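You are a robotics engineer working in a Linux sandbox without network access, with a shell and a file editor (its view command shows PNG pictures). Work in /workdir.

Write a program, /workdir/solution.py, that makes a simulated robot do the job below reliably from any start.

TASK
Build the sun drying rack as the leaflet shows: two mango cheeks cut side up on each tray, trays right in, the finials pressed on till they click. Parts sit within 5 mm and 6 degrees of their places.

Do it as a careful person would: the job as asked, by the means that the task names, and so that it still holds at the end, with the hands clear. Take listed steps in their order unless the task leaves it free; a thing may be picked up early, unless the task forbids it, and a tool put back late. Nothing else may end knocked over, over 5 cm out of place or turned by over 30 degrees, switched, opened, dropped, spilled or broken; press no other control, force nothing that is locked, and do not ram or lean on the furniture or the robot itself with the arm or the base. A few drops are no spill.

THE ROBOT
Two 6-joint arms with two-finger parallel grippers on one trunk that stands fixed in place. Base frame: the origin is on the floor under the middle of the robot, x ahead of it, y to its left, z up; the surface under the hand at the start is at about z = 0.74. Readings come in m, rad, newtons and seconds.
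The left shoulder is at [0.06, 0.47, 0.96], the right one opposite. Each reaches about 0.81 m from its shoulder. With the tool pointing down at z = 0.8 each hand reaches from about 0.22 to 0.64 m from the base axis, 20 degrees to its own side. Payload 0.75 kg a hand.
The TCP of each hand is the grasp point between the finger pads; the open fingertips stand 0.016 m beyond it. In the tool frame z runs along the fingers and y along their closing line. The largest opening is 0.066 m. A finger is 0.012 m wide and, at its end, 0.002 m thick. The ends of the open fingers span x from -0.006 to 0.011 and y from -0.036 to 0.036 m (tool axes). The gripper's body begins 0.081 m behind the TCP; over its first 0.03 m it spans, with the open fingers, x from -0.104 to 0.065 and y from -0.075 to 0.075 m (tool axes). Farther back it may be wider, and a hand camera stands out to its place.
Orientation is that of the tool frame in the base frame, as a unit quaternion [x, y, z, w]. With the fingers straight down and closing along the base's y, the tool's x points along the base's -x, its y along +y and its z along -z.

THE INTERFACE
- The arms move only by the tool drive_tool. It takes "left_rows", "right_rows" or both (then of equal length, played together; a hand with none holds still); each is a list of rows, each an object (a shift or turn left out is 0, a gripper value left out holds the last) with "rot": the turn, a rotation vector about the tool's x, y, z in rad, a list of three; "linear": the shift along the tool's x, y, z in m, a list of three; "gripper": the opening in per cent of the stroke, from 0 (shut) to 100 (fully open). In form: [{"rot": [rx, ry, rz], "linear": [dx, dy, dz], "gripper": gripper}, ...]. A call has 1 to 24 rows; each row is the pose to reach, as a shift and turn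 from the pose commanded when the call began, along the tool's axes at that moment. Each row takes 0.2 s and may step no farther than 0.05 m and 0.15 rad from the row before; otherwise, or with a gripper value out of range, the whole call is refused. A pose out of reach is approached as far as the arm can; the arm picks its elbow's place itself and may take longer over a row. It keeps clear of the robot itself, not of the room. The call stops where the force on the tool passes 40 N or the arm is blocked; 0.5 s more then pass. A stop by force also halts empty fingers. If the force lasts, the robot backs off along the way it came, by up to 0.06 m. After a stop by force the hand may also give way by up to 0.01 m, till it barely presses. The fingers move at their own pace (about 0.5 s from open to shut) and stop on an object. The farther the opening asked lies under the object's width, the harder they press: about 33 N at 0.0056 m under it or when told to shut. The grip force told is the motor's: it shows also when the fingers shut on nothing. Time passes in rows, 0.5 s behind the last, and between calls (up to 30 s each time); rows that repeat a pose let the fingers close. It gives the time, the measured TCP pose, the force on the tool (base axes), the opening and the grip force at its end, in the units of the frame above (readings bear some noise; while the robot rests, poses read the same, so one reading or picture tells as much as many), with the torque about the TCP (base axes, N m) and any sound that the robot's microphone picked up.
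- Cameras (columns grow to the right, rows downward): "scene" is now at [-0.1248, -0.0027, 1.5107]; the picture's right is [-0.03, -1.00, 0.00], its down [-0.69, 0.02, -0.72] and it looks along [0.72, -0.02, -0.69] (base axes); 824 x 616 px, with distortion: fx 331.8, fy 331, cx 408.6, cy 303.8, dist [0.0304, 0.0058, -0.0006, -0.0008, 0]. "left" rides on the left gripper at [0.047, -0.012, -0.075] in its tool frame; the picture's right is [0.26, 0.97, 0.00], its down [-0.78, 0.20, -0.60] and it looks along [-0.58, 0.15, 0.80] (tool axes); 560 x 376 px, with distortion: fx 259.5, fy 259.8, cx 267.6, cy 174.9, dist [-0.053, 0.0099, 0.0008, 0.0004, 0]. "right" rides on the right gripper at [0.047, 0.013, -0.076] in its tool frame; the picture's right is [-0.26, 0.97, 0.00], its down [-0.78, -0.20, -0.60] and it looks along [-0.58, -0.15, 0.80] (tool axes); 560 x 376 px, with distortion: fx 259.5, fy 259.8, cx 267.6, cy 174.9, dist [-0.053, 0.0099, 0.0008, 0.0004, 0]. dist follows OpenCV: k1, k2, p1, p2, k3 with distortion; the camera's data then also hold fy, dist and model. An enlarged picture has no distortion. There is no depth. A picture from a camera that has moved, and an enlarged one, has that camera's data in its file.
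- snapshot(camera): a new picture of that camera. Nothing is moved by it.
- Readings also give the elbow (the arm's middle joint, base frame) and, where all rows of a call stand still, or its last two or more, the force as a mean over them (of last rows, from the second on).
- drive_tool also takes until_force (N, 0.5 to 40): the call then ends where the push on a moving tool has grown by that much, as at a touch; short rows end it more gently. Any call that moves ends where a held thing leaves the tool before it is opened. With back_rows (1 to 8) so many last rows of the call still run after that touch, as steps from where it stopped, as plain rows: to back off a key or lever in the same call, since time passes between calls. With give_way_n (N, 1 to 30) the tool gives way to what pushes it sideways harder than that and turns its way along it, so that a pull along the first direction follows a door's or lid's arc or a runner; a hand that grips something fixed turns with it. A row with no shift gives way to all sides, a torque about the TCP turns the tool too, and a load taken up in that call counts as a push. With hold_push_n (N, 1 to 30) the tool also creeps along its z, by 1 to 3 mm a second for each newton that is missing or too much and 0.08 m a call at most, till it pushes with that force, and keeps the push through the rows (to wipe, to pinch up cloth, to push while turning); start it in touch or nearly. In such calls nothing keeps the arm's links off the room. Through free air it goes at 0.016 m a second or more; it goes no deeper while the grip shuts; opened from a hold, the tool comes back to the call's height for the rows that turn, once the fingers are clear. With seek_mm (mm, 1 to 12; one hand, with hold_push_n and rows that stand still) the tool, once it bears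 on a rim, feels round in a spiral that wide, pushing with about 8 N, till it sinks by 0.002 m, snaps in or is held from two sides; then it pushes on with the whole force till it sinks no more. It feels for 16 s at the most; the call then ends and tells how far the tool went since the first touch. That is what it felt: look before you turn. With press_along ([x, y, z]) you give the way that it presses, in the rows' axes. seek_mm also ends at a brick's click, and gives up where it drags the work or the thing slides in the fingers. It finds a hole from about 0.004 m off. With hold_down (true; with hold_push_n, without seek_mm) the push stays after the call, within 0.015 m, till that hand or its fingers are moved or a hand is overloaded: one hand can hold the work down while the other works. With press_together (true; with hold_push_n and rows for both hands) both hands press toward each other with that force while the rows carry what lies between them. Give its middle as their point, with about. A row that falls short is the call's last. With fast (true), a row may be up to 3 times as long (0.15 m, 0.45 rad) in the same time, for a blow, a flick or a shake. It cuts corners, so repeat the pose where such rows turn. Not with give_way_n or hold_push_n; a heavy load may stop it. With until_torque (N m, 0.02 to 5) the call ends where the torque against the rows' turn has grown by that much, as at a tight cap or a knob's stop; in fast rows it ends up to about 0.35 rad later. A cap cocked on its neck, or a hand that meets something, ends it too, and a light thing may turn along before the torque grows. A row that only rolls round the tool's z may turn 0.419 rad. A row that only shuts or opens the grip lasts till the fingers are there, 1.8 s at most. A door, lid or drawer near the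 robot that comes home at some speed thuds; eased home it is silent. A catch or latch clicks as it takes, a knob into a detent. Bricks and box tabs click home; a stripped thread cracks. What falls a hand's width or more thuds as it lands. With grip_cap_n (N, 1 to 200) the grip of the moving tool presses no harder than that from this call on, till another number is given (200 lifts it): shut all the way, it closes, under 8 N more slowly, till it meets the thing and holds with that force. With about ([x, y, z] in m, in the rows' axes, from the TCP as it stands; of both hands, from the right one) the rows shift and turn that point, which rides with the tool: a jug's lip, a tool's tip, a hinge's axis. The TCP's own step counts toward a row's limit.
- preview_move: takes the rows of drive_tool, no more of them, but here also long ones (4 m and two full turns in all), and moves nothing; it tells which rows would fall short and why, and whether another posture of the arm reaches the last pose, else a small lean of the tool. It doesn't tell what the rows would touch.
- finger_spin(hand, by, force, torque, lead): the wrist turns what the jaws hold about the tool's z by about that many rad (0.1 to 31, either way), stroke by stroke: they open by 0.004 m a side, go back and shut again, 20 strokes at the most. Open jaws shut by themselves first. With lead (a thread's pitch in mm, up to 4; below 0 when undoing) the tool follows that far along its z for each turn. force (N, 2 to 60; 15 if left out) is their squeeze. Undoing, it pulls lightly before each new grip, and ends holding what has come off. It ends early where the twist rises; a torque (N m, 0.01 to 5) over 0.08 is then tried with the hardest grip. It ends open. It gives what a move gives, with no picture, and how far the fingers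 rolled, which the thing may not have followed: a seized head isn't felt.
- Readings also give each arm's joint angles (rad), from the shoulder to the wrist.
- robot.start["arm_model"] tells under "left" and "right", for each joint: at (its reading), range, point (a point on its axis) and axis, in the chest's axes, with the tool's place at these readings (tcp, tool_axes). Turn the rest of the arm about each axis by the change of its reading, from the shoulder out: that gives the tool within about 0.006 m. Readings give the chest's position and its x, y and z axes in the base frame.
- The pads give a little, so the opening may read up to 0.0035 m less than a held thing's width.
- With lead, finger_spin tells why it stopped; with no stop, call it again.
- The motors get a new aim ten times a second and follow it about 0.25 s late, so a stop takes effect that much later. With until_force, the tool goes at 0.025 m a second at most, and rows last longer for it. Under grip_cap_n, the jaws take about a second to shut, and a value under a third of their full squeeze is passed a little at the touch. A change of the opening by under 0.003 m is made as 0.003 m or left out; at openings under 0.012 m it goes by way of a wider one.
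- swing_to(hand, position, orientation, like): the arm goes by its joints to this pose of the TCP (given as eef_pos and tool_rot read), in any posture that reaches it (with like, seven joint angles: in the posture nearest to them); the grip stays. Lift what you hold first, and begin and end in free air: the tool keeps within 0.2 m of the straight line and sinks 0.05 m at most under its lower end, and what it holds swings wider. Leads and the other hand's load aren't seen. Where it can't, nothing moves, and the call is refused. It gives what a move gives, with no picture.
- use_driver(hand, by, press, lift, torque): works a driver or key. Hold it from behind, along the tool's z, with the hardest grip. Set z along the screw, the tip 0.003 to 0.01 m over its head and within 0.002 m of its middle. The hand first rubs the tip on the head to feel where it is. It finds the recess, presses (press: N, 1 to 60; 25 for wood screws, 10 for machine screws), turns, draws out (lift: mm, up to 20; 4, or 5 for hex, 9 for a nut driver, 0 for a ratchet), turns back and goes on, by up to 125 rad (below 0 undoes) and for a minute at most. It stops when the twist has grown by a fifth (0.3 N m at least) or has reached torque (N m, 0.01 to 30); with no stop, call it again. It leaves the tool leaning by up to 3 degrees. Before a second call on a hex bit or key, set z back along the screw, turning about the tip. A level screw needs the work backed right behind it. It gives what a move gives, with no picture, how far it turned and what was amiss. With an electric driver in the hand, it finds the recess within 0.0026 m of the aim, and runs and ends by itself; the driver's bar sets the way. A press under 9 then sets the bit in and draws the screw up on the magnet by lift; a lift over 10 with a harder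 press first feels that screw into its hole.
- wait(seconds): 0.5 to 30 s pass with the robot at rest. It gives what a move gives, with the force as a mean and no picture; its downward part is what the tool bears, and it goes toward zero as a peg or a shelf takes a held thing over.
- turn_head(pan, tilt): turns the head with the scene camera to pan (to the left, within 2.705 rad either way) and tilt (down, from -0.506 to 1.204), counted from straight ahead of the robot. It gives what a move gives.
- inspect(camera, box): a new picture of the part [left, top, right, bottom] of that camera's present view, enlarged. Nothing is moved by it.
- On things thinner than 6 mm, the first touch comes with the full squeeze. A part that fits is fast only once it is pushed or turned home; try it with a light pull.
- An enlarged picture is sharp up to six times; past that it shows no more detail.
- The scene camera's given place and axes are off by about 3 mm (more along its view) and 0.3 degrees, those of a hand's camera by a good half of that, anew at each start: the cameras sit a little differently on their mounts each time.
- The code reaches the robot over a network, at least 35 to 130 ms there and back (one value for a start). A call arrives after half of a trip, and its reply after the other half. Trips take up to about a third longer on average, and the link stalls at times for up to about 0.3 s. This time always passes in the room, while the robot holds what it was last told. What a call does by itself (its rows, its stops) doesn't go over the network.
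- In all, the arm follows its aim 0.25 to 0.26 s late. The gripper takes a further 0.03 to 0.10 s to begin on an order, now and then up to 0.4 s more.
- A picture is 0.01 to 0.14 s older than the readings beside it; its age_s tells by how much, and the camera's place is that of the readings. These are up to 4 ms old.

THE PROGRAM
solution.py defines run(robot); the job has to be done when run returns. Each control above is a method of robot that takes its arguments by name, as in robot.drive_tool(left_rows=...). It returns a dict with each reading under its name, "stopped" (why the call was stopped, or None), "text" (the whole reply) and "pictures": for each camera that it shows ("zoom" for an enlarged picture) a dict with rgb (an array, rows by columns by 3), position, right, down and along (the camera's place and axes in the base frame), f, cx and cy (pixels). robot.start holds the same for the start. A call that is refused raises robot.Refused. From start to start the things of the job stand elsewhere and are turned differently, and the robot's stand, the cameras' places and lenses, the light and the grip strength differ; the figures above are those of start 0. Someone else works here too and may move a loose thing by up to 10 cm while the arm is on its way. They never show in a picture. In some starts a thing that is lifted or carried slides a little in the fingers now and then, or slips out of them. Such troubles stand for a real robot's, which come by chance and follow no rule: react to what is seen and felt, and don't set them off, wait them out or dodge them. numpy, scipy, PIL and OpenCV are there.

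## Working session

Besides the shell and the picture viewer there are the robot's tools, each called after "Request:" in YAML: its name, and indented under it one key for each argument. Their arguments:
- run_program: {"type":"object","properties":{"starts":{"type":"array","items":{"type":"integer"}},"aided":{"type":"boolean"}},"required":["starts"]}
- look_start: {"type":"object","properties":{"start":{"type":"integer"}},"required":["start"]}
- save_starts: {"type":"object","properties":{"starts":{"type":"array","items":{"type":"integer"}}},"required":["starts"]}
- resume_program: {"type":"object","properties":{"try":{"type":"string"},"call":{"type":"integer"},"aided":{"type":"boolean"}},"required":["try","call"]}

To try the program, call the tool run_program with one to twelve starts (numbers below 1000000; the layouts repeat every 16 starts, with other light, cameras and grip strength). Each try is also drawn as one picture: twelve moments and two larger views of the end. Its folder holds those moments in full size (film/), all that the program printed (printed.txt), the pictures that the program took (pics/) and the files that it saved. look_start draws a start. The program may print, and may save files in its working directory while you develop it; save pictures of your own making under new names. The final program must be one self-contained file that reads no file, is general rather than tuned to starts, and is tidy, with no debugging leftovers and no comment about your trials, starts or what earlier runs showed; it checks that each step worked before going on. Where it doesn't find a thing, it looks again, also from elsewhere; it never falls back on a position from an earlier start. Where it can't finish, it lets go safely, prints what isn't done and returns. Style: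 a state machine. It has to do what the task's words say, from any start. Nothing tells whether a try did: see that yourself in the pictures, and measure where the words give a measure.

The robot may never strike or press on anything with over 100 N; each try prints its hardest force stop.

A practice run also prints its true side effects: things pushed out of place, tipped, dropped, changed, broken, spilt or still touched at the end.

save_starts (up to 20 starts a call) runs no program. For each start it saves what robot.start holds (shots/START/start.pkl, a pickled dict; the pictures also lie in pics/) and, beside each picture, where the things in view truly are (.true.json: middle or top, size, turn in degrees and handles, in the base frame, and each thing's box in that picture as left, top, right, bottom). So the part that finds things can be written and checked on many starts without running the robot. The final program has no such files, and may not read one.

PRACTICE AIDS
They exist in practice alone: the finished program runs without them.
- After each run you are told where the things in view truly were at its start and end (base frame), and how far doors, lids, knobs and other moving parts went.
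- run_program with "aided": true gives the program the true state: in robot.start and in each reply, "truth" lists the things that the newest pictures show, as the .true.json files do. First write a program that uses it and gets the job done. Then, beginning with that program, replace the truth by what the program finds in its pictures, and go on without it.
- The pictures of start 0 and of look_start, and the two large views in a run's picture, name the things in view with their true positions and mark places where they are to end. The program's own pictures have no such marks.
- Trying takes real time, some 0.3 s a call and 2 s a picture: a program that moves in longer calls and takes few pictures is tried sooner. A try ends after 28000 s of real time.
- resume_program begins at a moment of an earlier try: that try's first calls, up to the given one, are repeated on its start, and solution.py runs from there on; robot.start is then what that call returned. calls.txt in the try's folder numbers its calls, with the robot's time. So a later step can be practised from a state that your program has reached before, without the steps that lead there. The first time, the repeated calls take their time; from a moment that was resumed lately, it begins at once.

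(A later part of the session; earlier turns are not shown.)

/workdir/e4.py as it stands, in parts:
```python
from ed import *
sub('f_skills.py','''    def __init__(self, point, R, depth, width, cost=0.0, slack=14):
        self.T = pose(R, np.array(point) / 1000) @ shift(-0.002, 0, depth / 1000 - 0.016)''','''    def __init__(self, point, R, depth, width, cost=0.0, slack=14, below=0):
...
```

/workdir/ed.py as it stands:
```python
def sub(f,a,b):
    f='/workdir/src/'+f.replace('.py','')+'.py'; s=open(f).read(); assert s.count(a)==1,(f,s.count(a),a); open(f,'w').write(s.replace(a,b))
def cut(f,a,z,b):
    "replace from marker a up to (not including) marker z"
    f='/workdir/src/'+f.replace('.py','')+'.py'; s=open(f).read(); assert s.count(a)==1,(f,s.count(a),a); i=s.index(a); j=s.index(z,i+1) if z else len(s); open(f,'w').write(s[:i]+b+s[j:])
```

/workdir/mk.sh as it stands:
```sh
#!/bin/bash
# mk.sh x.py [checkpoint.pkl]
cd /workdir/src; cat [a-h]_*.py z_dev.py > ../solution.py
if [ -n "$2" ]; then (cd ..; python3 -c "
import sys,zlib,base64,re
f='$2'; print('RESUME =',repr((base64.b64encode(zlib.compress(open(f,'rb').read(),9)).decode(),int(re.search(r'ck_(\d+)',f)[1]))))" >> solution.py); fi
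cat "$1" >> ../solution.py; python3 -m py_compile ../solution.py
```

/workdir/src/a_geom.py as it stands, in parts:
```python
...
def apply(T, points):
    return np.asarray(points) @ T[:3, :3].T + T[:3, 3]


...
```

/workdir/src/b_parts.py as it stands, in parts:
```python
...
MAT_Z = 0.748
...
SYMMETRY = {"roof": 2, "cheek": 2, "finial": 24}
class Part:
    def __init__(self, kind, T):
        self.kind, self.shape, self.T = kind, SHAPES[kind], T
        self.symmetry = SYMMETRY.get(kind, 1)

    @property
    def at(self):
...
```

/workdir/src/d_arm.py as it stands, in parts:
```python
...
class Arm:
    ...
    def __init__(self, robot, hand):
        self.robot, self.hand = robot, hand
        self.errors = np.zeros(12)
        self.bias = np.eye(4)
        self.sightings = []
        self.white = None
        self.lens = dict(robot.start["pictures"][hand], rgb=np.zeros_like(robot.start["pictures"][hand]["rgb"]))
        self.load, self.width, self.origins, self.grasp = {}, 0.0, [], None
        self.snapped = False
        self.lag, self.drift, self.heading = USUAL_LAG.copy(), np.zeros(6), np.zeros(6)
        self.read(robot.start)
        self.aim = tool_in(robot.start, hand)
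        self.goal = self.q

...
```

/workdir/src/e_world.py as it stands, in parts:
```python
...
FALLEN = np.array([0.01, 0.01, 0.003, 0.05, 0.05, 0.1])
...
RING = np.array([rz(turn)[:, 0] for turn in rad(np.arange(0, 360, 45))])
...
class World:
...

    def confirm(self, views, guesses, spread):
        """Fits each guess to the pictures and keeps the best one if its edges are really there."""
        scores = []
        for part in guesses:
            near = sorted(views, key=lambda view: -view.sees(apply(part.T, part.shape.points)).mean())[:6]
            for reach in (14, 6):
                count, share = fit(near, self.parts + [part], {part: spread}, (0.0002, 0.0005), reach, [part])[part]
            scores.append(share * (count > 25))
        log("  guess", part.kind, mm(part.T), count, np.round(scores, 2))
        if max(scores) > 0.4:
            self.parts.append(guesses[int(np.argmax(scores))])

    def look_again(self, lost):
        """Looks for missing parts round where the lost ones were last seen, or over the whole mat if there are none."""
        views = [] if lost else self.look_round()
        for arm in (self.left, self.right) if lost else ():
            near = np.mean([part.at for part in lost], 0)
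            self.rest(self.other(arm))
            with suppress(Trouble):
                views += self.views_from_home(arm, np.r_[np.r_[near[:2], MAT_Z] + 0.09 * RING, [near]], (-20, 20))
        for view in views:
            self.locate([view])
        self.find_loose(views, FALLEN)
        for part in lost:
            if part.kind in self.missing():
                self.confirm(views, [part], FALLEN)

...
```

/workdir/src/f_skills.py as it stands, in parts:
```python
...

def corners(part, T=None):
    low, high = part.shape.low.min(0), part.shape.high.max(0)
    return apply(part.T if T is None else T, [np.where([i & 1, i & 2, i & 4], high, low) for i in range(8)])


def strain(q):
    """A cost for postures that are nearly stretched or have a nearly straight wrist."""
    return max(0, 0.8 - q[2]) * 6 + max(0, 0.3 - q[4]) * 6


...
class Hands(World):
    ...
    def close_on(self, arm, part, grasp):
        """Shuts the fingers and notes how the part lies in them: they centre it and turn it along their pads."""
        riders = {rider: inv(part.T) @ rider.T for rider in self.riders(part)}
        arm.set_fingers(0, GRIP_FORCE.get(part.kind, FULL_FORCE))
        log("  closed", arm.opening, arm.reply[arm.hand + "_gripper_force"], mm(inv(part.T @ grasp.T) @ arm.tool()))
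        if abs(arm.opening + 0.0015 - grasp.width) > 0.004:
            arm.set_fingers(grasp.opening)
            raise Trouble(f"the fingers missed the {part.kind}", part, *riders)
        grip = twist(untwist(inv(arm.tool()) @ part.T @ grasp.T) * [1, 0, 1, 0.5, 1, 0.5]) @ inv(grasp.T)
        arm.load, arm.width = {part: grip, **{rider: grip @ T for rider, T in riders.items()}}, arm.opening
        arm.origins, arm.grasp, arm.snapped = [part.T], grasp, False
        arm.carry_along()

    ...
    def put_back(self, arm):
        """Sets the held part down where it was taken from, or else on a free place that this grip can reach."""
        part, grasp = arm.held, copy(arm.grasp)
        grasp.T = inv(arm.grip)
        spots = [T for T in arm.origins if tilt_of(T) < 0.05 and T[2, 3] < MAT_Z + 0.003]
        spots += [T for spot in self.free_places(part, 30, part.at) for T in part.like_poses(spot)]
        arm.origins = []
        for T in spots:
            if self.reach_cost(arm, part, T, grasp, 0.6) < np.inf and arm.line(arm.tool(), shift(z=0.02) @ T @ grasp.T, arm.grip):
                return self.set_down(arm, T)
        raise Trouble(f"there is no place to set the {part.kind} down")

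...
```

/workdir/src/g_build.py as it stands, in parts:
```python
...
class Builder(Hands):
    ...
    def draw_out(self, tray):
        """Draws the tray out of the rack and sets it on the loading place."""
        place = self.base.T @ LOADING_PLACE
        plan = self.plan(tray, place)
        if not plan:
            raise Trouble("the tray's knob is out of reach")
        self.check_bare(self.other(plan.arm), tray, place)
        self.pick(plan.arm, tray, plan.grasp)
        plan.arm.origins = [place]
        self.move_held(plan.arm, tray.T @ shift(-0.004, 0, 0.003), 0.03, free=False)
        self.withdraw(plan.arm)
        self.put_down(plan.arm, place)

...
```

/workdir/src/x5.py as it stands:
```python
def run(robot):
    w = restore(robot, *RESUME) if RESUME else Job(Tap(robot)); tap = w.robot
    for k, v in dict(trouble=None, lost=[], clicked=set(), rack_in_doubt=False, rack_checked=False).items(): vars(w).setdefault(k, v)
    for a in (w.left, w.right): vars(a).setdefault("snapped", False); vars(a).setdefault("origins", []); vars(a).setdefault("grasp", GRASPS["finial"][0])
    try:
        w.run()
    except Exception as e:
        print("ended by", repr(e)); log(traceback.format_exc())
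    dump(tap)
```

Request:
run_program:
  starts: [16,19,17,26]

```text
start 16: the program ran to its end; ended at 1186 s after 800 calls; force stops 0; side effects: none; picture: runs/027_start16/film.png
truly, at the start (base frame, m): ladder side middle [0.575, -0.157, 0.842], turned -90.0 degrees; ladder side middle [0.575, -0.222, 0.842], turned -90.0 degrees; cane tray middle [0.572, 0.168, 0.757], turned -90.0 degrees; mango cheek middle [0.372, -0.182, 0.759], turned 0.0 degrees; mango cheek middle [0.421, -0.086, 0.759], turned 69.0 degrees; cane tray middle [0.572, 0.333, 0.757], turned -90.0 degrees; mango cheek middle [0.351, -0.283, 0.759], turned -42.0 degrees; mango cheek middle [0.456, -0.256, 0.759], turned -53.0 degrees; cane tray middle [0.41, 0.333, 0.757], turned -90.0 degrees; mango cheek middle [0.383, -0.388, 0.759], turned 6.0 degrees; mango cheek middle [0.477, -0.393, 0.759], turned 175.0 degrees; net roof middle [0.593, -0.348, 0.763], turned 97.0 degrees; red finial middle [0.375, 0.208, 0.758], turned -90.0 degrees; red finial middle [0.422, 0.209, 0.758], turned -168.0 degrees; red finial middle [0.356, 0.054, 0.758], turned -100.0 degrees; red finial middle [0.457, 0.035, 0.758], turned -112.0 degrees
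truly, at the end (base frame, m): ladder side middle [0.57, 0.043, 0.85], turned -90.0 degrees; ladder side middle [0.57, -0.077, 0.85], turned 90.0 degrees; cane tray middle [0.552, -0.016, 0.795], turned -90.0 degrees; mango cheek middle [0.57, -0.044, 0.801], turned 90.0 degrees; cane tray middle [0.553, -0.017, 0.887], turned -90.0 degrees; mango cheek middle [0.569, -0.044, 0.847], turned 90.0 degrees; cane tray middle [0.553, -0.017, 0.841], turned -90.0 degrees; mango cheek middle [0.57, -0.045, 0.893], turned 91.0 degrees; mango cheek middle [0.569, 0.012, 0.893], turned 90.0 degrees; net roof middle [0.571, -0.017, 0.937], turned 90.0 degrees; red finial middle [0.524, 0.048, 0.942], turned -96.0 degrees; red finial middle [0.616, 0.047, 0.942], turned 167.0 degrees; red finial middle [0.524, -0.081, 0.942], turned -105.0 degrees; red finial middle [0.616, -0.081, 0.942], turned -156.0 degrees
trouble 481 lay_cheek the cheek is not where it was
trouble 637 press_finial the finial did not click
The rack is built.

start 19: the program ran to its end; ended at 1060 s after 781 calls; force stops 0; side effects: none; picture: runs/027_start19/film.png
truly, at the start (base frame, m): ladder side middle [0.525, -0.207, 0.842], turned -90.0 degrees; ladder side middle [0.525, -0.272, 0.842], turned -90.0 degrees; cane tray middle [0.523, 0.118, 0.757], turned -90.0 degrees; mango cheek middle [0.313, -0.145, 0.759], turned 142.0 degrees; mango cheek middle [0.397, -0.232, 0.759], turned -5.0 degrees; cane tray middle [0.523, 0.283, 0.757], turned -90.0 degrees; mango cheek middle [0.322, -0.337, 0.759], turned 5.0 degrees; mango cheek middle [0.402, -0.368, 0.759], turned 39.0 degrees; cane tray middle [0.361, 0.283, 0.757], turned -90.0 degrees; mango cheek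 middle [0.322, -0.442, 0.759], turned 10.0 degrees; mango cheek middle [0.404, -0.466, 0.759], turned -9.0 degrees; net roof middle [0.525, -0.409, 0.763], turned -90.0 degrees; red finial middle [0.294, 0.138, 0.758], turned -64.0 degrees; red finial middle [0.385, 0.158, 0.758], turned -90.0 degrees; red finial middle [0.366, -0.006, 0.758], turned -99.0 degrees; red finial middle [0.409, 0.041, 0.758], turned 80.0 degrees
truly, at the end (base frame, m): ladder side middle [0.52, -0.007, 0.85], turned -90.0 degrees; ladder side middle [0.521, -0.127, 0.85], turned 90.0 degrees; cane tray middle [0.503, -0.066, 0.795], turned -90.0 degrees; cane tray middle [0.503, -0.066, 0.887], turned -90.0 degrees; mango cheek middle [0.521, -0.094, 0.847], turned 91.0 degrees; mango cheek middle [0.518, -0.039, 0.847], turned 90.0 degrees; cane tray middle [0.503, -0.067, 0.841], turned -90.0 degrees; mango cheek middle [0.518, -0.096, 0.893], turned 91.0 degrees; mango cheek middle [0.519, -0.041, 0.893], turned -88.0 degrees; net roof middle [0.521, -0.067, 0.937], turned -90.0 degrees; red finial middle [0.474, -0.002, 0.942], turned -58.0 degrees; red finial middle [0.566, -0.002, 0.942], turned -91.0 degrees; red finial middle [0.567, -0.131, 0.942], turned -100.0 degrees; red finial middle [0.475, -0.131, 0.942], turned 93.0 degrees; rack work board middle [0.44, -0.067, 0.752], turned -90.0 degrees; rack plinth middle [0.52, -0.067, 0.76], turned -90.0 degrees
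The rack is built.

start 17: the program ran to its end; ended at 411 s after 218 calls; force stops 0; side effects: none; picture: runs/027_start17/film.png
truly, at the start (base frame, m): ladder side middle [0.525, -0.157, 0.842], turned -90.0 degrees; ladder side middle [0.525, -0.222, 0.842], turned -90.0 degrees; cane tray middle [0.523, 0.168, 0.757], turned -90.0 degrees; mango cheek middle [0.322, -0.182, 0.759], turned 0.0 degrees; mango cheek middle [0.398, -0.073, 0.759], turned -43.0 degrees; cane tray middle [0.523, 0.333, 0.757], turned -90.0 degrees; mango cheek middle [0.322, -0.287, 0.759], turned 5.0 degrees; mango cheek middle [0.397, -0.287, 0.759], turned 0.0 degrees; cane tray middle [0.361, 0.333, 0.757], turned -90.0 degrees; mango cheek middle [0.322, -0.392, 0.759], turned 10.0 degrees; mango cheek middle [0.397, -0.392, 0.759], turned 5.0 degrees; net roof middle [0.559, -0.328, 0.763], turned 9.0 degrees; red finial middle [0.325, 0.208, 0.758], turned -90.0 degrees; red finial middle [0.385, 0.208, 0.758], turned -90.0 degrees; red finial middle [0.31, 0.17, 0.758], turned 127.0 degrees; red finial middle [0.367, 0.076, 0.758], turned -106.0 degrees
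truly, at the end (base frame, m): ladder side middle [0.521, 0.043, 0.85], turned -90.0 degrees; ladder side middle [0.525, -0.222, 0.842], turned -90.0 degrees; cane tray middle [0.523, 0.168, 0.757], turned -90.0 degrees; mango cheek middle [0.322, -0.182, 0.759], turned 0.0 degrees; mango cheek middle [0.398, -0.073, 0.759], turned -43.0 degrees; cane tray middle [0.523, 0.333, 0.757], turned -90.0 degrees; mango cheek middle [0.322, -0.287, 0.759], turned 5.0 degrees; mango cheek middle [0.397, -0.287, 0.759], turned 0.0 degrees; cane tray middle [0.361, 0.333, 0.757], turned -90.0 degrees; mango cheek middle [0.322, -0.392, 0.759], turned 10.0 degrees; mango cheek middle [0.397, -0.392, 0.759], turned 5.0 degrees; net roof middle [0.559, -0.328, 0.763], turned 9.0 degrees; red finial middle [0.325, 0.208, 0.758], turned -90.0 degrees; red finial middle [0.385, 0.208, 0.758], turned -90.0 degrees; red finial middle [0.31, 0.17, 0.758], turned 127.0 degrees; red finial middle [0.367, 0.076, 0.758], turned -106.0 degrees
trouble 112 stand_ladder the ladder slipped out of the fingers
trouble 127 stand_ladder the ladder is not where it was
trouble 141 stand_ladder the ladder is not where it was
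trouble 159 stand_ladder the fingers missed the ladder
trouble 174 stand_ladder the ladder is not where it was
trouble 188 stand_ladder the ladder is not where it was
trouble 202 stand_ladder the ladder is not where it was
trouble 216 stand_ladder the ladder is not where it was
Not done: a ladder, tray 1 with its cheeks, tray 2 with its cheeks, tray 3 with its cheeks, the roof, a finial, a finial, a finial, a finial

start 26: the program ran to its end; ended at 1110 s after 798 calls; force stops 0; side effects: none; picture: runs/027_start26/film.png
truly, at the start (base frame, m): ladder side middle [0.575, -0.207, 0.842], turned -90.0 degrees; ladder side middle [0.575, -0.272, 0.842], turned -90.0 degrees; cane tray middle [0.573, 0.118, 0.757], turned -90.0 degrees; mango cheek middle [0.386, -0.132, 0.759], turned -37.0 degrees; mango cheek middle [0.452, -0.24, 0.759], turned 129.0 degrees; cane tray middle [0.573, 0.283, 0.757], turned -90.0 degrees; mango cheek middle [0.372, -0.337, 0.759], turned 5.0 degrees; mango cheek middle [0.447, -0.337, 0.759], turned 0.0 degrees; cane tray middle [0.411, 0.283, 0.757], turned -90.0 degrees; mango cheek middle [0.372, -0.442, 0.759], turned 10.0 degrees; mango cheek middle [0.447, -0.442, 0.759], turned 5.0 degrees; net roof middle [0.585, -0.417, 0.763], turned 44.0 degrees; red finial middle [0.391, 0.154, 0.758], turned 37.0 degrees; red finial middle [0.433, 0.181, 0.758], turned 96.0 degrees; red finial middle [0.375, 0.098, 0.758], turned -90.0 degrees; red finial middle [0.407, 0.039, 0.758], turned -84.0 degrees
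truly, at the end (base frame, m): ladder side middle [0.57, -0.008, 0.851], turned -90.0 degrees; ladder side middle [0.571, -0.127, 0.85], turned 90.0 degrees; cane tray middle [0.553, -0.066, 0.795], turned -90.0 degrees; cane tray middle [0.553, -0.067, 0.887], turned -90.0 degrees; mango cheek middle [0.569, -0.094, 0.847], turned 91.0 degrees; cane tray middle [0.553, -0.067, 0.841], turned -90.0 degrees; mango cheek middle [0.568, -0.041, 0.893], turned 90.0 degrees; mango cheek middle [0.57, -0.094, 0.893], turned 91.0 degrees; net roof middle [0.571, -0.067, 0.937], turned 90.0 degrees; red finial middle [0.524, -0.003, 0.942], turned 36.0 degrees; red finial middle [0.616, -0.003, 0.942], turned 107.0 degrees; red finial middle [0.525, -0.131, 0.942], turned -87.0 degrees; red finial middle [0.617, -0.131, 0.942], turned -77.0 degrees; rack work board middle [0.49, -0.067, 0.752], turned -90.0 degrees; rack plinth middle [0.57, -0.067, 0.76], turned -90.0 degrees
trouble 627 press_finial the finial did not click
trouble 766 press_finial the finial did not click
The rack is built.
```

```bash
cd /workdir; grep -v "^  bare" runs/027_start17/log.txt | cut -c1-170 | sed -n '/checkpoint.*stand_ladder/,$p' | sed -n 14,90p
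```

```text
turn via [-92.6 -157.7 -0.0 | 0.0 -0.0 -90.0] [-2.0 -0.0 159.0 | 180.0 0.0 0.0] [-0.2 -0.0 159.4 | -177.3 -0.0 31.3]
pick ladder right grasp [-2.0 -0.0 159.0 | 180.0 0.0 0.0]
  recheck 108 ladder 71 0.94 [-0.6 -0.2 -0.0 | 0.0 -0.0 -0.1]
  at grasp [0.0 0.9 -1.5 | 0.2 0.1 -0.1]
  closed 0.0132 26.5 [0.4 1.2 -1.4 | 0.1 0.2 -0.1]
   # 112 180.4 ['stopped in row 5 (right hand): the held thing left the tool; the commanded pose is now the measured one']
TROUBLE 112 the ladder slipped out of the fingers
== checkpoint 112 recover t 180.4 175
== checkpoint 113 search t 182.0 175
  guess ladder [439.7 -228.7 746.8 | -0.6 0.6 -178.2] 343 [0.24 0.13]
  guess ladder [454.0 -5.1 749.7 | -0.0 0.8 179.8] 20 [0. 0.]
  guess ladder [411.9 -229.5 750.3 | -0.1 0.6 -170.5] 262 [0.09 0.14]
  guess ladder [487.5 -86.4 752.3 | -2.2 -4.0 -179.9] 209 [0.13 0.07]
  guess ladder [529.6 -220.2 783.7 | -0.3 -0.2 -0.9] 285 [0.5]
== checkpoint 124 stand_ladder t 202.7 190
turn via [-92.6 -157.7 -0.0 | 0.0 -0.0 -90.0] [-2.0 -0.0 159.0 | 180.0 0.0 0.0] [-0.2 -0.0 159.4 | -177.3 -0.0 31.3]
pick ladder right grasp [-2.0 -0.0 159.0 | 180.0 0.0 0.0]
   fits [(67, 0.02), (55, 0.38)]
  recheck 127 ladder 55 0.38 [-0.3 -4.4 0.0 | -0.0 -0.0 0.8]
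TROUBLE 127 the ladder is not where it was
== checkpoint 127 recover t 211.7 196
== checkpoint 127 search t 211.7 196
  guess ladder [428.0 -239.2 747.7 | 0.6 -2.4 -176.1] 353 [0.16 0.13]
  guess ladder [448.7 -120.5 757.0 | -0.3 5.4 177.2] 241 [0.08 0.13]
  guess ladder [406.2 -238.6 747.1 | 2.0 -0.8 -178.3] 267 [0.05 0.05]
  guess ladder [441.0 -293.2 749.4 | -1.0 -1.3 178.9] 249 [0.12 0.09]
  guess ladder [529.6 -219.1 782.7 | -0.1 -0.1 0.4] 308 [0.54]
== checkpoint 138 stand_ladder t 232.8 211
turn via [-92.6 -157.7 -0.0 | 0.0 -0.0 -90.0] [-2.0 -0.0 159.0 | 180.0 0.0 0.0] [-0.2 -0.0 159.4 | -177.3 -0.0 31.3]
pick ladder right grasp [-2.0 -0.0 159.0 | 180.0 0.0 0.0]
   fits [(72, 0.27), (55, 0.31)]
  recheck 141 ladder 72 0.27 [-1.0 0.7 -0.0 | -0.0 -0.0 0.1]
TROUBLE 141 the ladder is not where it was
== checkpoint 141 recover t 242.3 217
== checkpoint 141 search t 242.3 217
  guess ladder [440.2 -223.8 749.7 | 2.3 -5.3 176.4] 454 [0.13 0.16]
  guess ladder [408.9 -242.5 752.3 | -2.2 -3.9 -175.4] 254 [0.13 0.17]
  guess ladder [454.0 -9.3 750.0 | -0.1 0.3 179.4] 28 [0. 0.]
  guess ladder [495.6 -89.7 752.0 | 4.7 -1.2 -177.5] 244 [0.11 0.08]
  guess ladder [529.5 -220.3 783.5 | -0.3 -0.1 -1.2] 272 [0.53]
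== checkpoint 152 stand_ladder t 263.9 234
turn via [-92.6 -157.7 -0.0 | 0.0 -0.0 -90.0] [-2.0 -0.0 159.0 | 180.0 0.0 0.0] [-0.2 -0.0 159.4 | -177.3 -0.0 31.3]
pick ladder right grasp [-2.0 -0.0 159.0 | 180.0 0.0 0.0]
   fits [(108, 0.53), (56, 0.05)]
  recheck 155 ladder 108 0.53 [0.1 0.7 -0.0 | -0.0 -0.0 1.0]
  at grasp [0.6 -0.4 -0.9 | -0.1 -0.0 -0.1]
  closed 0.0 20.0 [1.0 -0.6 1.1 | -0.1 0.1 -0.1]
TROUBLE 159 the fingers missed the ladder
== checkpoint 159 recover t 278.9 244
== checkpoint 160 search t 280.4 245
  guess ladder [439.7 -225.7 747.9 | 1.6 -3.4 179.4] 417 [0.14 0.14]
  guess ladder [414.9 -230.2 746.6 | 2.3 2.6 -179.2] 244 [0.15 0.16]
  guess ladder [456.0 -10.9 749.9 | -0.2 0.4 179.1] 26 [0. 0.]
  guess ladder [493.5 -90.9 751.5 | 3.7 -2.4 -178.9] 223 [0.11 0.1 ]
  guess ladder [529.5 -220.2 783.5 | -0.2 -0.1 -1.2] 277 [0.48]
== checkpoint 171 stand_ladder t 301.8 261
turn via [-92.6 -157.7 -0.0 | 0.0 -0.0 -90.0] [-2.0 -0.0 159.0 | 180.0 0.0 0.0] [-0.2 -0.0 159.4 | -177.3 -0.0 31.3]
pick ladder right grasp [-2.0 -0.0 159.0 | 180.0 0.0 0.0]
   fits [(88, 0.42), (59, 0.04)]
  recheck 174 ladder 88 0.42 [0.2 0.8 -0.0 | -0.0 0.0 1.1]
TROUBLE 174 the ladder is not where it was
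== checkpoint 174 recover t 311.2 268
== checkpoint 174 search t 311.2 268
  guess ladder [440.0 -227.7 746.0 | -0.8 2.0 -178.6] 369 [0.15 0.14]
  guess ladder [456.0 -10.4 750.4 | -0.3 1.8 180.0] 22 [0. 0.]
  guess ladder [415.3 -229.8 745.1 | 2.5 3.1 -179.0] 247 [0.12 0.16]
  guess ladder [492.6 -90.1 748.8 | -1.3 -0.2 -178.6] 223 [0.11 0.08]
  guess ladder [529.5 -219.2 783.7 | -0.1 -0.1 0.4] 290 [0.53]
== checkpoint 185 stand_ladder t 332.8 284
turn via [-92.6 -157.7 -0.0 | 0.0 -0.0 -90.0] [-2.0 -0.0 159.0 | 180.0 0.0 0.0] [-0.2 -0.0 159.4 | -177.3 -0.0 31.3]
pick ladder right grasp [-2.0 -0.0 159.0 | 180.0 0.0 0.0]
   fits [(72, 0.27), (56, 0.32)]
  recheck 188 ladder 72 0.27 [-0.8 0.6 0.0 | 0.0 -0.0 -0.1]
TROUBLE 188 the ladder is not where it was
== checkpoint 188 recover t 341.9 291
== checkpoint 188 search t 341.9 291
  guess ladder [440.5 -228.9 744.8 | 0.0 1.3 -178.1] 381 [0.13 0.12]
```

View /workdir/runs/027_start16/film.png

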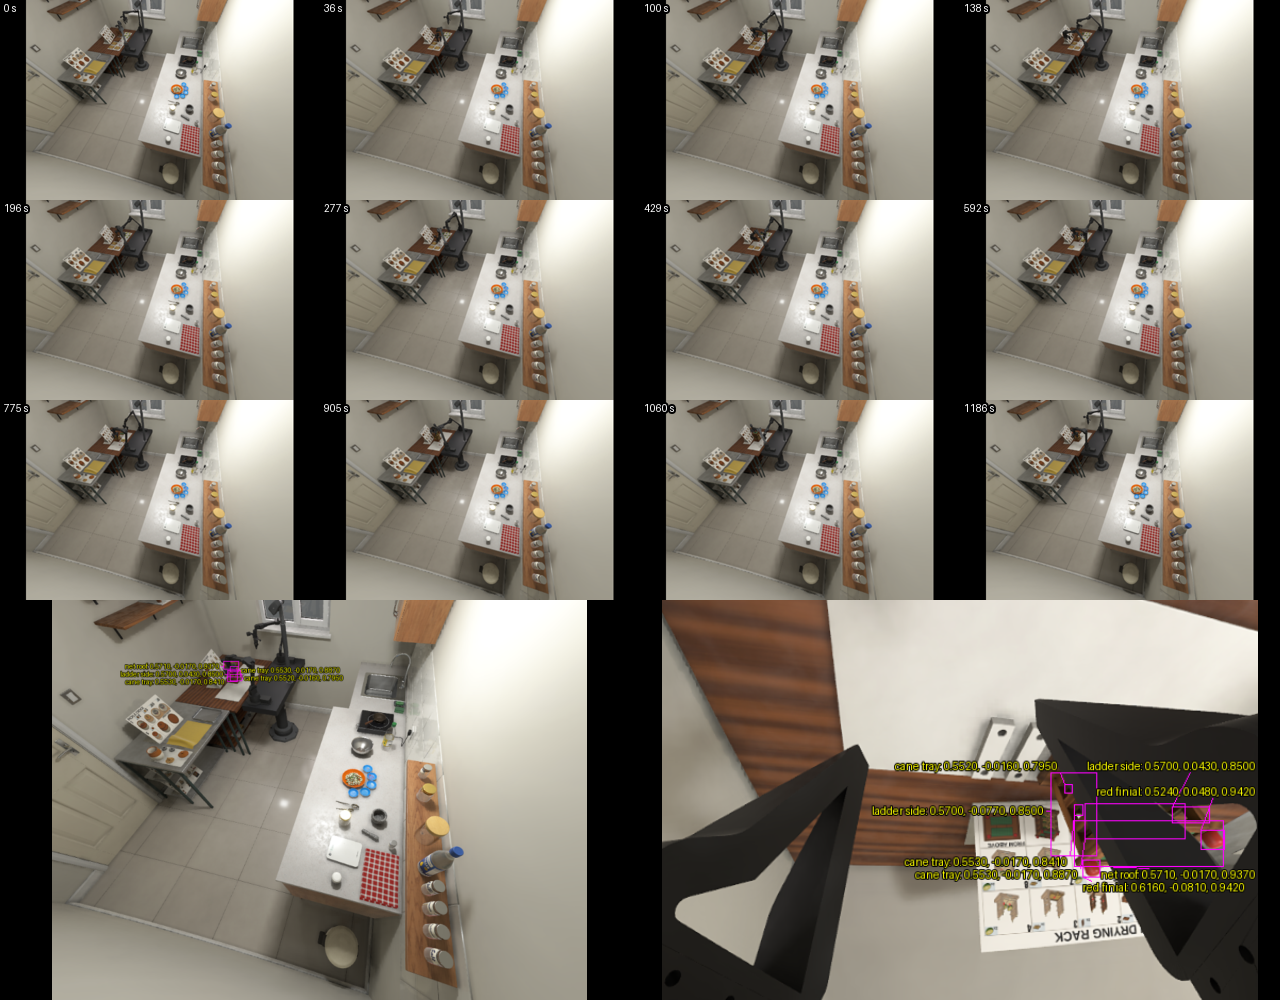

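```bash
cd /workdir && for s in 16 19 26; do echo == $s; grep "guess" runs/027_start$s/log.txt | sed 's/\[[^]]*|[^]]*\]//' | awk '{printf "%s %s %s %s; ", $2,$3,$4,$5}'; echo; grep -A14 "checkpoint.*press_finial" runs/027_start$s/log.txt | grep "press\|TROUB\|recheck.*finial" | grep -v "checkpoint" | cut -c1-120; done; grep -B3 -A12 "TROUBLE 481" runs/027_start16/log.txt | cut -c1-150
```

```text
== 16
ladder 1335 [0.79 0.66]; ladder 986 [0.83 0.64]; base 833 [0.95] ; roof 638 [0.92] ; tray 470 [0.92] ; tray 607 [0.97] ; tray 649 [0.92] ; finial 136 [0.99] ; finial 119 [1.] ; finial 178 [1.] ; cheek 227 [0.97] ; finial 62 [1.] ; cheek 222 [0.99] ; cheek 186 [0.95] ; cheek 235 [0.96] ; cheek 253 [0.99] ; cheek 224 [0.98] ; cheek 143 [0.95] ; 
  recheck 631 finial 19 0.63 [0.6 1.8 0.0 | -0.0 -0.0 0.0]
press right [48.9 -59.4 216.8 | -56.8 98.4 39.9]
  pressed 16 False [1.1 1.1 0.2 | -0.1 -0.0 0.5] [-2.1, -0.3, 6.2]
  pressed 24 False [0.8 0.8 0.2 | -0.0 -0.1 0.6] [0.1, -1.1, 6.6]
  pressed 30 False [0.4 0.9 0.3 | -0.0 -0.2 0.6] [3.4, 1.5, 5.7]
TROUBLE 637 the finial did not click
  recheck 650 finial 18 1.0 [0.1 0.1 0.0 | 0.0 -0.0 0.1]
press right [47.7 -61.6 217.0 | -56.9 98.2 39.9]
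  pressed 16 False [0.8 -0.1 -0.4 | 0.1 0.1 0.4] [-4.3, -1.4, 4.4]
  pressed 24 False [0.4 -0.3 -0.4 | 0.2 -0.2 0.4] [-1.4, -0.4, 5.6]
  pressed 30 True [1.7 0.1 -0.5 | 0.2 -0.0 0.3] [-5.2, -1.7, 4.1]
  recheck 658 finial 31 0.77 [0.7 -0.1 -0.0 | 0.0 0.0 -0.0]
  recheck 743 finial 22 0.86 [-2.7 0.6 -0.0 | -0.0 0.0 0.1]
press right [-45.1 -63.0 217.5 | -0.1 110.0 0.0]
  pressed 16 True [0.8 -0.0 0.3 | -0.1 -0.1 -0.3] [-2.1, -2.8, 3.2]
  recheck 749 finial 23 0.74 [0.1 0.9 -0.0 | -0.0 -0.0 0.0]
  recheck 781 finial 24 0.72 [-2.9 0.1 -0.0 | 0.0 -0.0 0.1]
press right [-44.4 68.5 217.4 | -16.7 111.6 7.1]
  pressed 16 False [-0.1 -0.4 2.0 | -0.2 -0.1 0.1] [-4.8, -10.3, 2.9]
  pressed 24 True [1.6 -1.8 1.2 | -0.1 -0.2 0.0] [-2.6, -0.3, 3.9]
== 19
ladder 1304 [0.74 0.57]; ladder 796 [0.8 0.58]; base 845 [0.93] ; roof 575 [0.93] ; tray 327 [0.96] ; tray 689 [0.93] ; tray 623 [0.95] ; finial 144 [1.] ; finial 179 [1.] ; finial 135 [1.] ; finial 98 [1.] ; cheek 257 [0.99] ; cheek 148 [0.95] ; cheek 251 [0.96] ; cheek 154 [0.99] ; cheek 117 [0.97] ; cheek 213 [0.25] ; cheek 118 [0.96] ; 
  recheck 633 finial 17 0.94 [0.0 -0.1 0.0 | 0.0 -0.0 -0.1]
press right [48.8 -62.1 217.7 | -42.9 103.5 29.9]
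  pressed 16 True [0.7 -1.2 -0.2 | 0.2 -0.2 -0.2] [0.1, -0.2, 3.7]
  recheck 640 finial 31 1.0 [-0.1 0.1 -0.0 | 0.0 0.0 0.0]
  recheck 666 finial 25 0.71 [0.5 -0.5 -0.0 | 0.0 -0.0 -3.7]
press left [46.5 63.2 218.2 | 70.8 87.4 -54.4]
  pressed 16 False [0.8 1.0 0.1 | -0.3 -0.2 -0.6] [2.3, -1.3, 5.1]
  pressed 24 True [1.9 1.5 -0.4 | -0.3 0.1 -0.4] [1.0, -0.5, 2.9]
  recheck 677 finial 25 1.0 [-1.1 0.8 -0.0 | 0.0 -0.0 -0.0]
  recheck 732 finial 19 0.84 [-2.5 0.2 0.0 | -0.0 -0.0 -0.1]
press right [-44.7 -64.5 218.0 | 0.1 110.0 0.0]
  pressed 16 True [1.5 -0.9 -0.3 | 0.2 -0.2 -0.7] [-1.7, -2.5, 3.7]
  recheck 738 finial 26 1.0 [-0.1 -0.3 -0.0 | 0.0 0.0 0.1]
  recheck 764 finial 23 0.83 [-1.6 -0.3 -0.0 | -0.0 0.0 -0.0]
press right [-44.7 64.1 217.9 | 0.0 110.0 0.0]
  pressed 16 True [0.8 0.1 0.3 | -0.1 -0.1 -0.3] [-1.2, -4.3, 2.5]
== 26
ladder 1338 [0.72 0.58]; ladder 806 [0.79 0.62]; base 817 [0.9] ; roof 550 [0.88] ; tray 426 [0.92] ; tray 667 [0.93] ; tray 627 [0.95] ; finial 156 [1.] ; finial 142 [1.] ; finial 166 [1.] ; finial 137 [1.] ; cheek 248 [0.98] ; cheek 168 [0.96] ; cheek 265 [0.99] ; cheek 216 [0.94] ; cheek 265 [0.99] ; cheek 165 [0.95] ; 
  recheck 619 finial 24 0.88 [1.7 3.3 0.0 | -0.0 0.0 0.0]
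press right [49.2 -58.7 216.8 | -56.9 98.3 39.8]
  pressed 16 False [0.6 2.2 0.4 | -0.2 0.2 0.5] [-5.2, -2.6, 3.4]
  pressed 24 False [1.7 2.1 0.9 | -0.2 0.3 0.6] [-3.7, -1.1, 7.2]
  pressed 30 False [1.5 2.3 0.6 | -0.2 -0.0 0.6] [2.4, 0.9, 6.4]
TROUBLE 627 the finial did not click
  recheck 640 finial 18 0.89 [0.4 1.5 0.0 | -0.0 -0.0 0.1]
press right [47.9 -60.0 216.6 | -57.0 98.0 39.8]
  pressed 16 True [1.8 1.7 0.9 | -0.1 0.2 -0.0] [0.8, 0.4, 4.2]
  recheck 646 finial 24 0.96 [0.6 0.2 -0.0 | -0.0 0.0 0.0]
  recheck 686 finial 15 0.87 [-2.2 2.9 0.0 | 0.0 0.0 0.4]
press left [45.6 65.7 217.0 | 56.5 98.6 -39.6]
  pressed 16 True [0.6 -0.3 0.6 | -0.1 -0.1 -0.4] [1.5, 0.1, 4.7]
  recheck 695 finial 26 1.0 [0.5 1.5 -0.0 | 0.0 -0.0 -0.0]
  recheck 720 finial 20 0.85 [-2.8 0.5 0.0 | -0.0 -0.0 0.0]
press right [-45.6 -63.0 217.5 | -0.0 110.0 -0.0]
  pressed 16 True [1.2 -1.6 0.6 | 0.1 0.1 -0.1] [-0.6, -0.6, 3.5]
  recheck 726 finial 29 1.0 [1.1 -0.1 -0.0 | 0.0 0.0 -0.0]
  recheck 760 finial 23 0.96 [-2.6 0.7 -0.0 | -0.0 0.0 0.0]
press right [-45.9 65.6 217.3 | 0.1 110.1 0.1]
  pressed 16 False [-0.1 -2.2 2.6 | 0.1 -0.1 -0.6] [-5.4, -9.5, 4.9]
  pressed 24 False [-0.0 -2.0 2.9 | 0.1 -0.2 -0.3] [-1.2, -3.3, 5.0]
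  pressed 30 False [-0.2 -1.6 3.0 | -0.0 -0.2 -0.4] [-4.4, -7.7, 4.4]
TROUBLE 766 the finial did not click
  recheck 780 finial 23 0.7 [-1.1 0.1 -0.0 | -0.0 -0.0 -0.0]
press right [-44.6 64.9 217.0 | 0.1 110.1 0.2]
  pressed 16 False [0.1 -0.8 0.1 | -0.2 -0.4 -0.6] [1.8, 2.7, 4.8]
  pressed 24 True [1.4 -0.5 -0.6 | -0.1 -0.1 -0.0] [1.4, 2.1, 3.1]
pick cheek right grasp [-2.7 -0.0 27.8 | 179.8 0.0 7.9]
   fits [(55, 0.0), (54, 0.02)]
  recheck 481 cheek 55 0.0 [0.0 0.0 0.0 | 0.0 0.0 0.0]
TROUBLE 481 the cheek is not where it was
== checkpoint 481 recover t 726.0 810
== checkpoint 481 search t 726.0 810
  guess cheek [415.6 -340.3 748.7 | 0.6 -1.0 -85.8] 143 [0.95]
== checkpoint 491 lay_cheek t 745.6 824
pick cheek right grasp [-2.7 -0.0 27.8 | 179.8 0.0 7.9]
  recheck 493 cheek 55 0.95 [-0.3 0.5 0.0 | 0.0 0.0 0.4]
  at grasp [0.3 0.2 0.7 | -0.1 0.0 -0.3]
  closed 0.0403 4.8 [0.9 1.4 2.8 | -0.3 -0.0 -0.0]
   fits [(43, 0.81), (44, 0.87)]
  measure 500 44 0.87 moved [-0.7 0.2 -1.8 | -0.5 2.3 0.6] bias [-0.4 -0.3 -0.2 | 0.0 0.2 0.2]
  recheck 500 tray 64 0.94 [-0.7 0.4 0.0 | 0.0 -0.0 -0.1]
  lowered [0.8 -1.2 -0.7 | -0.2 -0.2 0.2] [0.2, -0.3, 4.6]
```

```bash
cd /workdir && python3 - <<'EOF'
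from ed import *
sub('b_parts','''        self.symmetry = SYMMETRY.get(kind, 1)
''','''        self.symmetry = SYMMETRY.get(kind, 1)
        self.origins = []
''')
sub('d_arm','self.load, self.width, self.origins, self.grasp = {}, 0.0, [], None','self.load, self.width, self.grasp = {}, 0.0, None')
sub('f_skills','arm.origins, arm.grasp, arm.snapped = [part.T], grasp, False','part.origins, arm.grasp, arm.snapped = [part.T], grasp, False')
sub('f_skills','for T in arm.origins if','for T in part.origins if')
sub('f_skills','        arm.origins = []\n','        part.origins = []\n')
sub('g_build','plan.arm.origins = [place]','tray.origins = [place]')
sub('e_world','def confirm(self, views, guesses, spread):','def confirm(self, views, guesses, spread, least=0.4):')
sub('e_world','if max(scores) > 0.4:','if max(scores) > least:')
sub('e_world','''np.r_[np.r_[near[:2], MAT_Z] + 0.09 * RING, [near]], (-20, 20))''','''np.r_[np.r_[near[:2], MAT_Z] + 0.09 * RING, corners(lost[0])], (-20, 20))''')
sub('e_world','self.confirm(views, [part], FALLEN)','self.confirm(views, [Part(part.kind, T) for T in (part.T, *part.origins)], FALLEN, 0.6)')
cut('f_skills','def corners(part','def strain(','')
open('src/b_parts.py','a').write('''
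def corners(part, T=None):
    low, high = part.shape.low.min(0), part.shape.high.max(0)
    return apply(part.T if T is None else T, [np.where([i & 1, i & 2, i & 4], high, low) for i in range(8)])


''')
EOF
tail -12 src/b_parts.py; ./mk.sh x5.py
```

```text
        return norm(step[:3, 3]), np.hypot(tilt_of(step), yaw)

    def is_at(self, T, within=0.004, angle=5):
        return bool(np.all(np.less(self.offset(T), (within, rad(angle)))))



def corners(part, T=None):
    low, high = part.shape.low.min(0), part.shape.high.max(0)
    return apply(part.T if T is None else T, [np.where([i & 1, i & 2, i & 4], high, low) for i in range(8)])
```

Request:
run_program:
  starts: [17,18,20,21,22,23,24,25,27,28,29,30]

```text
start 17: the program ran to its end; ended at 1553 s after 817 calls; force stops 2, the hardest at 40 N; side effects: none; picture: runs/028_start17/film.png
truly, at the start (base frame, m): ladder side middle [0.525, -0.157, 0.842], turned -90.0 degrees; ladder side middle [0.525, -0.222, 0.842], turned -90.0 degrees; cane tray middle [0.523, 0.168, 0.757], turned -90.0 degrees; mango cheek middle [0.322, -0.182, 0.759], turned 0.0 degrees; mango cheek middle [0.398, -0.073, 0.759], turned -43.0 degrees; cane tray middle [0.523, 0.333, 0.757], turned -90.0 degrees; mango cheek middle [0.322, -0.287, 0.759], turned 5.0 degrees; mango cheek middle [0.397, -0.287, 0.759], turned 0.0 degrees; cane tray middle [0.361, 0.333, 0.757], turned -90.0 degrees; mango cheek middle [0.322, -0.392, 0.759], turned 10.0 degrees; mango cheek middle [0.397, -0.392, 0.759], turned 5.0 degrees; net roof middle [0.559, -0.328, 0.763], turned 9.0 degrees; red finial middle [0.325, 0.208, 0.758], turned -90.0 degrees; red finial middle [0.385, 0.208, 0.758], turned -90.0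 degrees; red finial middle [0.31, 0.17, 0.758], turned 127.0 degrees; red finial middle [0.367, 0.076, 0.758], turned -106.0 degrees
truly, at the end (base frame, m): ladder side middle [0.521, 0.043, 0.85], turned -90.0 degrees; ladder side middle [0.52, -0.077, 0.85], turned 90.0 degrees; cane tray middle [0.502, -0.016, 0.795], turned -90.0 degrees; mango cheek middle [0.518, -0.045, 0.801], turned 90.0 degrees; cane tray middle [0.503, -0.016, 0.887], turned -90.0 degrees; mango cheek middle [0.52, -0.044, 0.847], turned 91.0 degrees; cane tray middle [0.503, -0.016, 0.841], turned -90.0 degrees; mango cheek middle [0.519, -0.045, 0.893], turned 92.0 degrees; net roof middle [0.521, -0.017, 0.937], turned -90.0 degrees; red finial middle [0.567, 0.048, 0.942], turned -86.0 degrees; red finial middle [0.385, 0.208, 0.758], turned -90.0 degrees; red finial middle [0.566, -0.082, 0.942], turned -113.0 degrees; rack work board middle [0.44, -0.017, 0.752], turned -90.0 degrees
trouble 664 press_finial the left arm was stopped: stopped in row 8 (left hand): the force on the tool passed its l
trouble 682 press_finial the left arm was stopped: stopped in row 7 (left hand): the force on the tool passed its l
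trouble 704 press_finial the finial did not click
trouble 726 press_finial the finial did not click
trouble 748 press_finial the finial did not click
trouble 770 press_finial the finial did not click
trouble 792 press_finial the finial did not click
trouble 814 press_finial the finial did not click
Not done: a finial, a finial, a finial

start 18: the simulator could not run this start; take another

start 20: the simulator could not run this start; take another

start 21: the simulator could not run this start; take another

start 22: the simulator could not run this start; take another

start 23: the program ran to its end; ended at 1398 s after 768 calls; force stops 0; side effects: none; picture: runs/028_start23/film.png
truly, at the start (base frame, m): ladder side middle [0.575, -0.157, 0.842], turned -90.0 degrees; ladder side middle [0.575, -0.222, 0.842], turned -90.0 degrees; cane tray middle [0.573, 0.168, 0.757], turned -90.0 degrees; mango cheek middle [0.372, -0.182, 0.759], turned 0.0 degrees; mango cheek middle [0.445, -0.157, 0.759], turned 151.0 degrees; cane tray middle [0.573, 0.333, 0.757], turned -90.0 degrees; mango cheek middle [0.372, -0.287, 0.759], turned 5.0 degrees; mango cheek middle [0.447, -0.287, 0.759], turned 0.0 degrees; cane tray middle [0.411, 0.333, 0.757], turned -90.0 degrees; mango cheek middle [0.372, -0.392, 0.759], turned 10.0 degrees; mango cheek middle [0.447, -0.392, 0.759], turned 5.0 degrees; net roof middle [0.596, -0.357, 0.763], turned -3.0 degrees; red finial middle [0.392, 0.207, 0.758], turned 8.0 degrees; red finial middle [0.432, 0.218, 0.758], turned 17.0 degrees; red finial middle [0.373, 0.074, 0.758], turned 77.0 degrees; red finial middle [0.428, 0.049, 0.758], turned 168.0 degrees
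truly, at the end (base frame, m): ladder side middle [0.571, 0.042, 0.851], turned -90.0 degrees; ladder side middle [0.571, -0.077, 0.85], turned 90.0 degrees; cane tray middle [0.553, -0.016, 0.795], turned -90.0 degrees; mango cheek middle [0.568, -0.046, 0.801], turned -90.0 degrees; cane tray middle [0.553, -0.017, 0.887], turned -90.0 degrees; mango cheek middle [0.569, 0.01, 0.847], turned 89.0 degrees; mango cheek middle [0.569, -0.046, 0.847], turned 90.0 degrees; cane tray middle [0.553, -0.017, 0.841], turned -90.0 degrees; mango cheek middle [0.569, 0.01, 0.893], turned 92.0 degrees; mango cheek middle [0.57, -0.043, 0.893], turned 90.0 degrees; net roof middle [0.571, -0.017, 0.937], turned -90.0 degrees; red finial middle [0.525, 0.047, 0.942], turned -7.0 degrees; red finial middle [0.617, 0.047, 0.942], turned 39.0 degrees; red finial middle [0.617, -0.082, 0.942], turned 81.0 degrees; red finial middle [0.525, -0.082, 0.942], turned 169.0 degrees
trouble 179 lay_cheek the cheek is not where it was
trouble 260 slide_in the tray is not where it was
trouble 737 press_finial the finial did not click
The rack is built.

start 24: the simulator could not run this start; take another

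start 25: the simulator could not run this start; take another

start 27: the simulator could not run this start; take another

start 28: the simulator could not run this start; take another

start 29: the program ran to its end; ended at 1410 s after 811 calls; force stops 0; side effects: none; picture: runs/028_start29/film.png
truly, at the start (base frame, m): ladder side middle [0.525, -0.207, 0.842], turned -90.0 degrees; ladder side middle [0.525, -0.272, 0.842], turned -90.0 degrees; cane tray middle [0.523, 0.118, 0.757], turned -90.0 degrees; mango cheek middle [0.328, -0.162, 0.759], turned -173.0 degrees; mango cheek middle [0.414, -0.187, 0.759], turned -178.0 degrees; cane tray middle [0.56, 0.281, 0.757], turned 16.0 degrees; mango cheek middle [0.322, -0.337, 0.759], turned 5.0 degrees; mango cheek middle [0.397, -0.337, 0.759], turned 0.0 degrees; cane tray middle [0.361, 0.283, 0.757], turned -90.0 degrees; mango cheek middle [0.322, -0.442, 0.759], turned 10.0 degrees; mango cheek middle [0.409, -0.442, 0.759], turned -162.0 degrees; net roof middle [0.584, -0.391, 0.763], turned 104.0 degrees; red finial middle [0.331, 0.174, 0.758], turned 176.0 degrees; red finial middle [0.371, 0.144, 0.758], turned 149.0 degrees; red finial middle [0.311, 0.071, 0.758], turned 97.0 degrees; red finial middle [0.418, -0.002, 0.758], turned -43.0 degrees
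truly, at the end (base frame, m): ladder side middle [0.52, -0.007, 0.85], turned -90.0 degrees; ladder side middle [0.521, -0.127, 0.85], turned 90.0 degrees; cane tray middle [0.503, -0.066, 0.795], turned -90.0 degrees; mango cheek middle [0.519, -0.094, 0.801], turned -90.0 degrees; cane tray middle [0.503, -0.066, 0.887], turned -90.0 degrees; mango cheek middle [0.522, -0.093, 0.847], turned 91.0 degrees; cane tray middle [0.503, -0.067, 0.841], turned -90.0 degrees; mango cheek middle [0.52, -0.094, 0.893], turned -89.0 degrees; net roof middle [0.521, -0.067, 0.937], turned 90.0 degrees; red finial middle [0.566, -0.003, 0.942], turned 156.0 degrees; red finial middle [0.474, -0.003, 0.942], turned 139.0 degrees; red finial middle [0.475, -0.132, 0.942], turned 99.0 degrees; red finial middle [0.567, -0.132, 0.942], turned -77.0 degrees; rack work board middle [0.44, -0.067, 0.752], turned -90.0 degrees; rack plinth middle [0.52, -0.067, 0.76], turned -90.0 degrees
The rack is built.

start 30: the program ran to its end; ended at 1414 s after 772 calls; force stops 0; side effects: none; picture: runs/028_start30/film.png
truly, at the start (base frame, m): ladder side middle [0.525, -0.207, 0.842], turned -90.0 degrees; ladder side middle [0.525, -0.272, 0.842], turned -90.0 degrees; cane tray middle [0.523, 0.118, 0.757], turned -90.0 degrees; mango cheek middle [0.306, -0.203, 0.759], turned 60.0 degrees; mango cheek middle [0.401, -0.113, 0.759], turned -20.0 degrees; cane tray middle [0.523, 0.283, 0.757], turned -90.0 degrees; mango cheek middle [0.322, -0.337, 0.759], turned 5.0 degrees; mango cheek middle [0.397, -0.337, 0.759], turned 0.0 degrees; cane tray middle [0.331, 0.273, 0.757], turned -11.0 degrees; mango cheek middle [0.322, -0.442, 0.759],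 turned 10.0 degrees; mango cheek middle [0.397, -0.442, 0.759], turned 5.0 degrees; net roof middle [0.564, -0.396, 0.763], turned 20.0 degrees; red finial middle [0.321, 0.143, 0.758], turned 145.0 degrees; red finial middle [0.373, 0.165, 0.758], turned -153.0 degrees; red finial middle [0.342, 0.023, 0.758], turned 46.0 degrees; red finial middle [0.367, 0.104, 0.758], turned 140.0 degrees
truly, at the end (base frame, m): ladder side middle [0.521, -0.006, 0.85], turned -90.0 degrees; ladder side middle [0.521, -0.127, 0.85], turned 90.0 degrees; cane tray middle [0.503, -0.066, 0.795], turned -90.0 degrees; mango cheek middle [0.521, -0.095, 0.801], turned -90.0 degrees; cane tray middle [0.503, -0.066, 0.887], turned -90.0 degrees; mango cheek middle [0.52, -0.094, 0.847], turned 90.0 degrees; cane tray middle [0.503, -0.066, 0.841], turned -90.0 degrees; mango cheek middle [0.52, -0.094, 0.893], turned 91.0 degrees; net roof middle [0.521, -0.067, 0.937], turned 90.0 degrees; red finial middle [0.475, -0.001, 0.942], turned 140.0 degrees; red finial middle [0.567, -0.001, 0.942], turned -132.0 degrees; red finial middle [0.567, -0.132, 0.942], turned 29.0 degrees; red finial middle [0.475, -0.132, 0.942], turned 132.0 degrees; rack work board middle [0.44, -0.067, 0.752], turned -90.0 degrees; rack plinth middle [0.52, -0.067, 0.76], turned -90.0 degrees
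trouble 194 draw_out the tray slipped out of the fingers
trouble 215 bring_tray no clear way for the right arm
trouble 719 set_finial the finial is not where it was
The rack is built.
```

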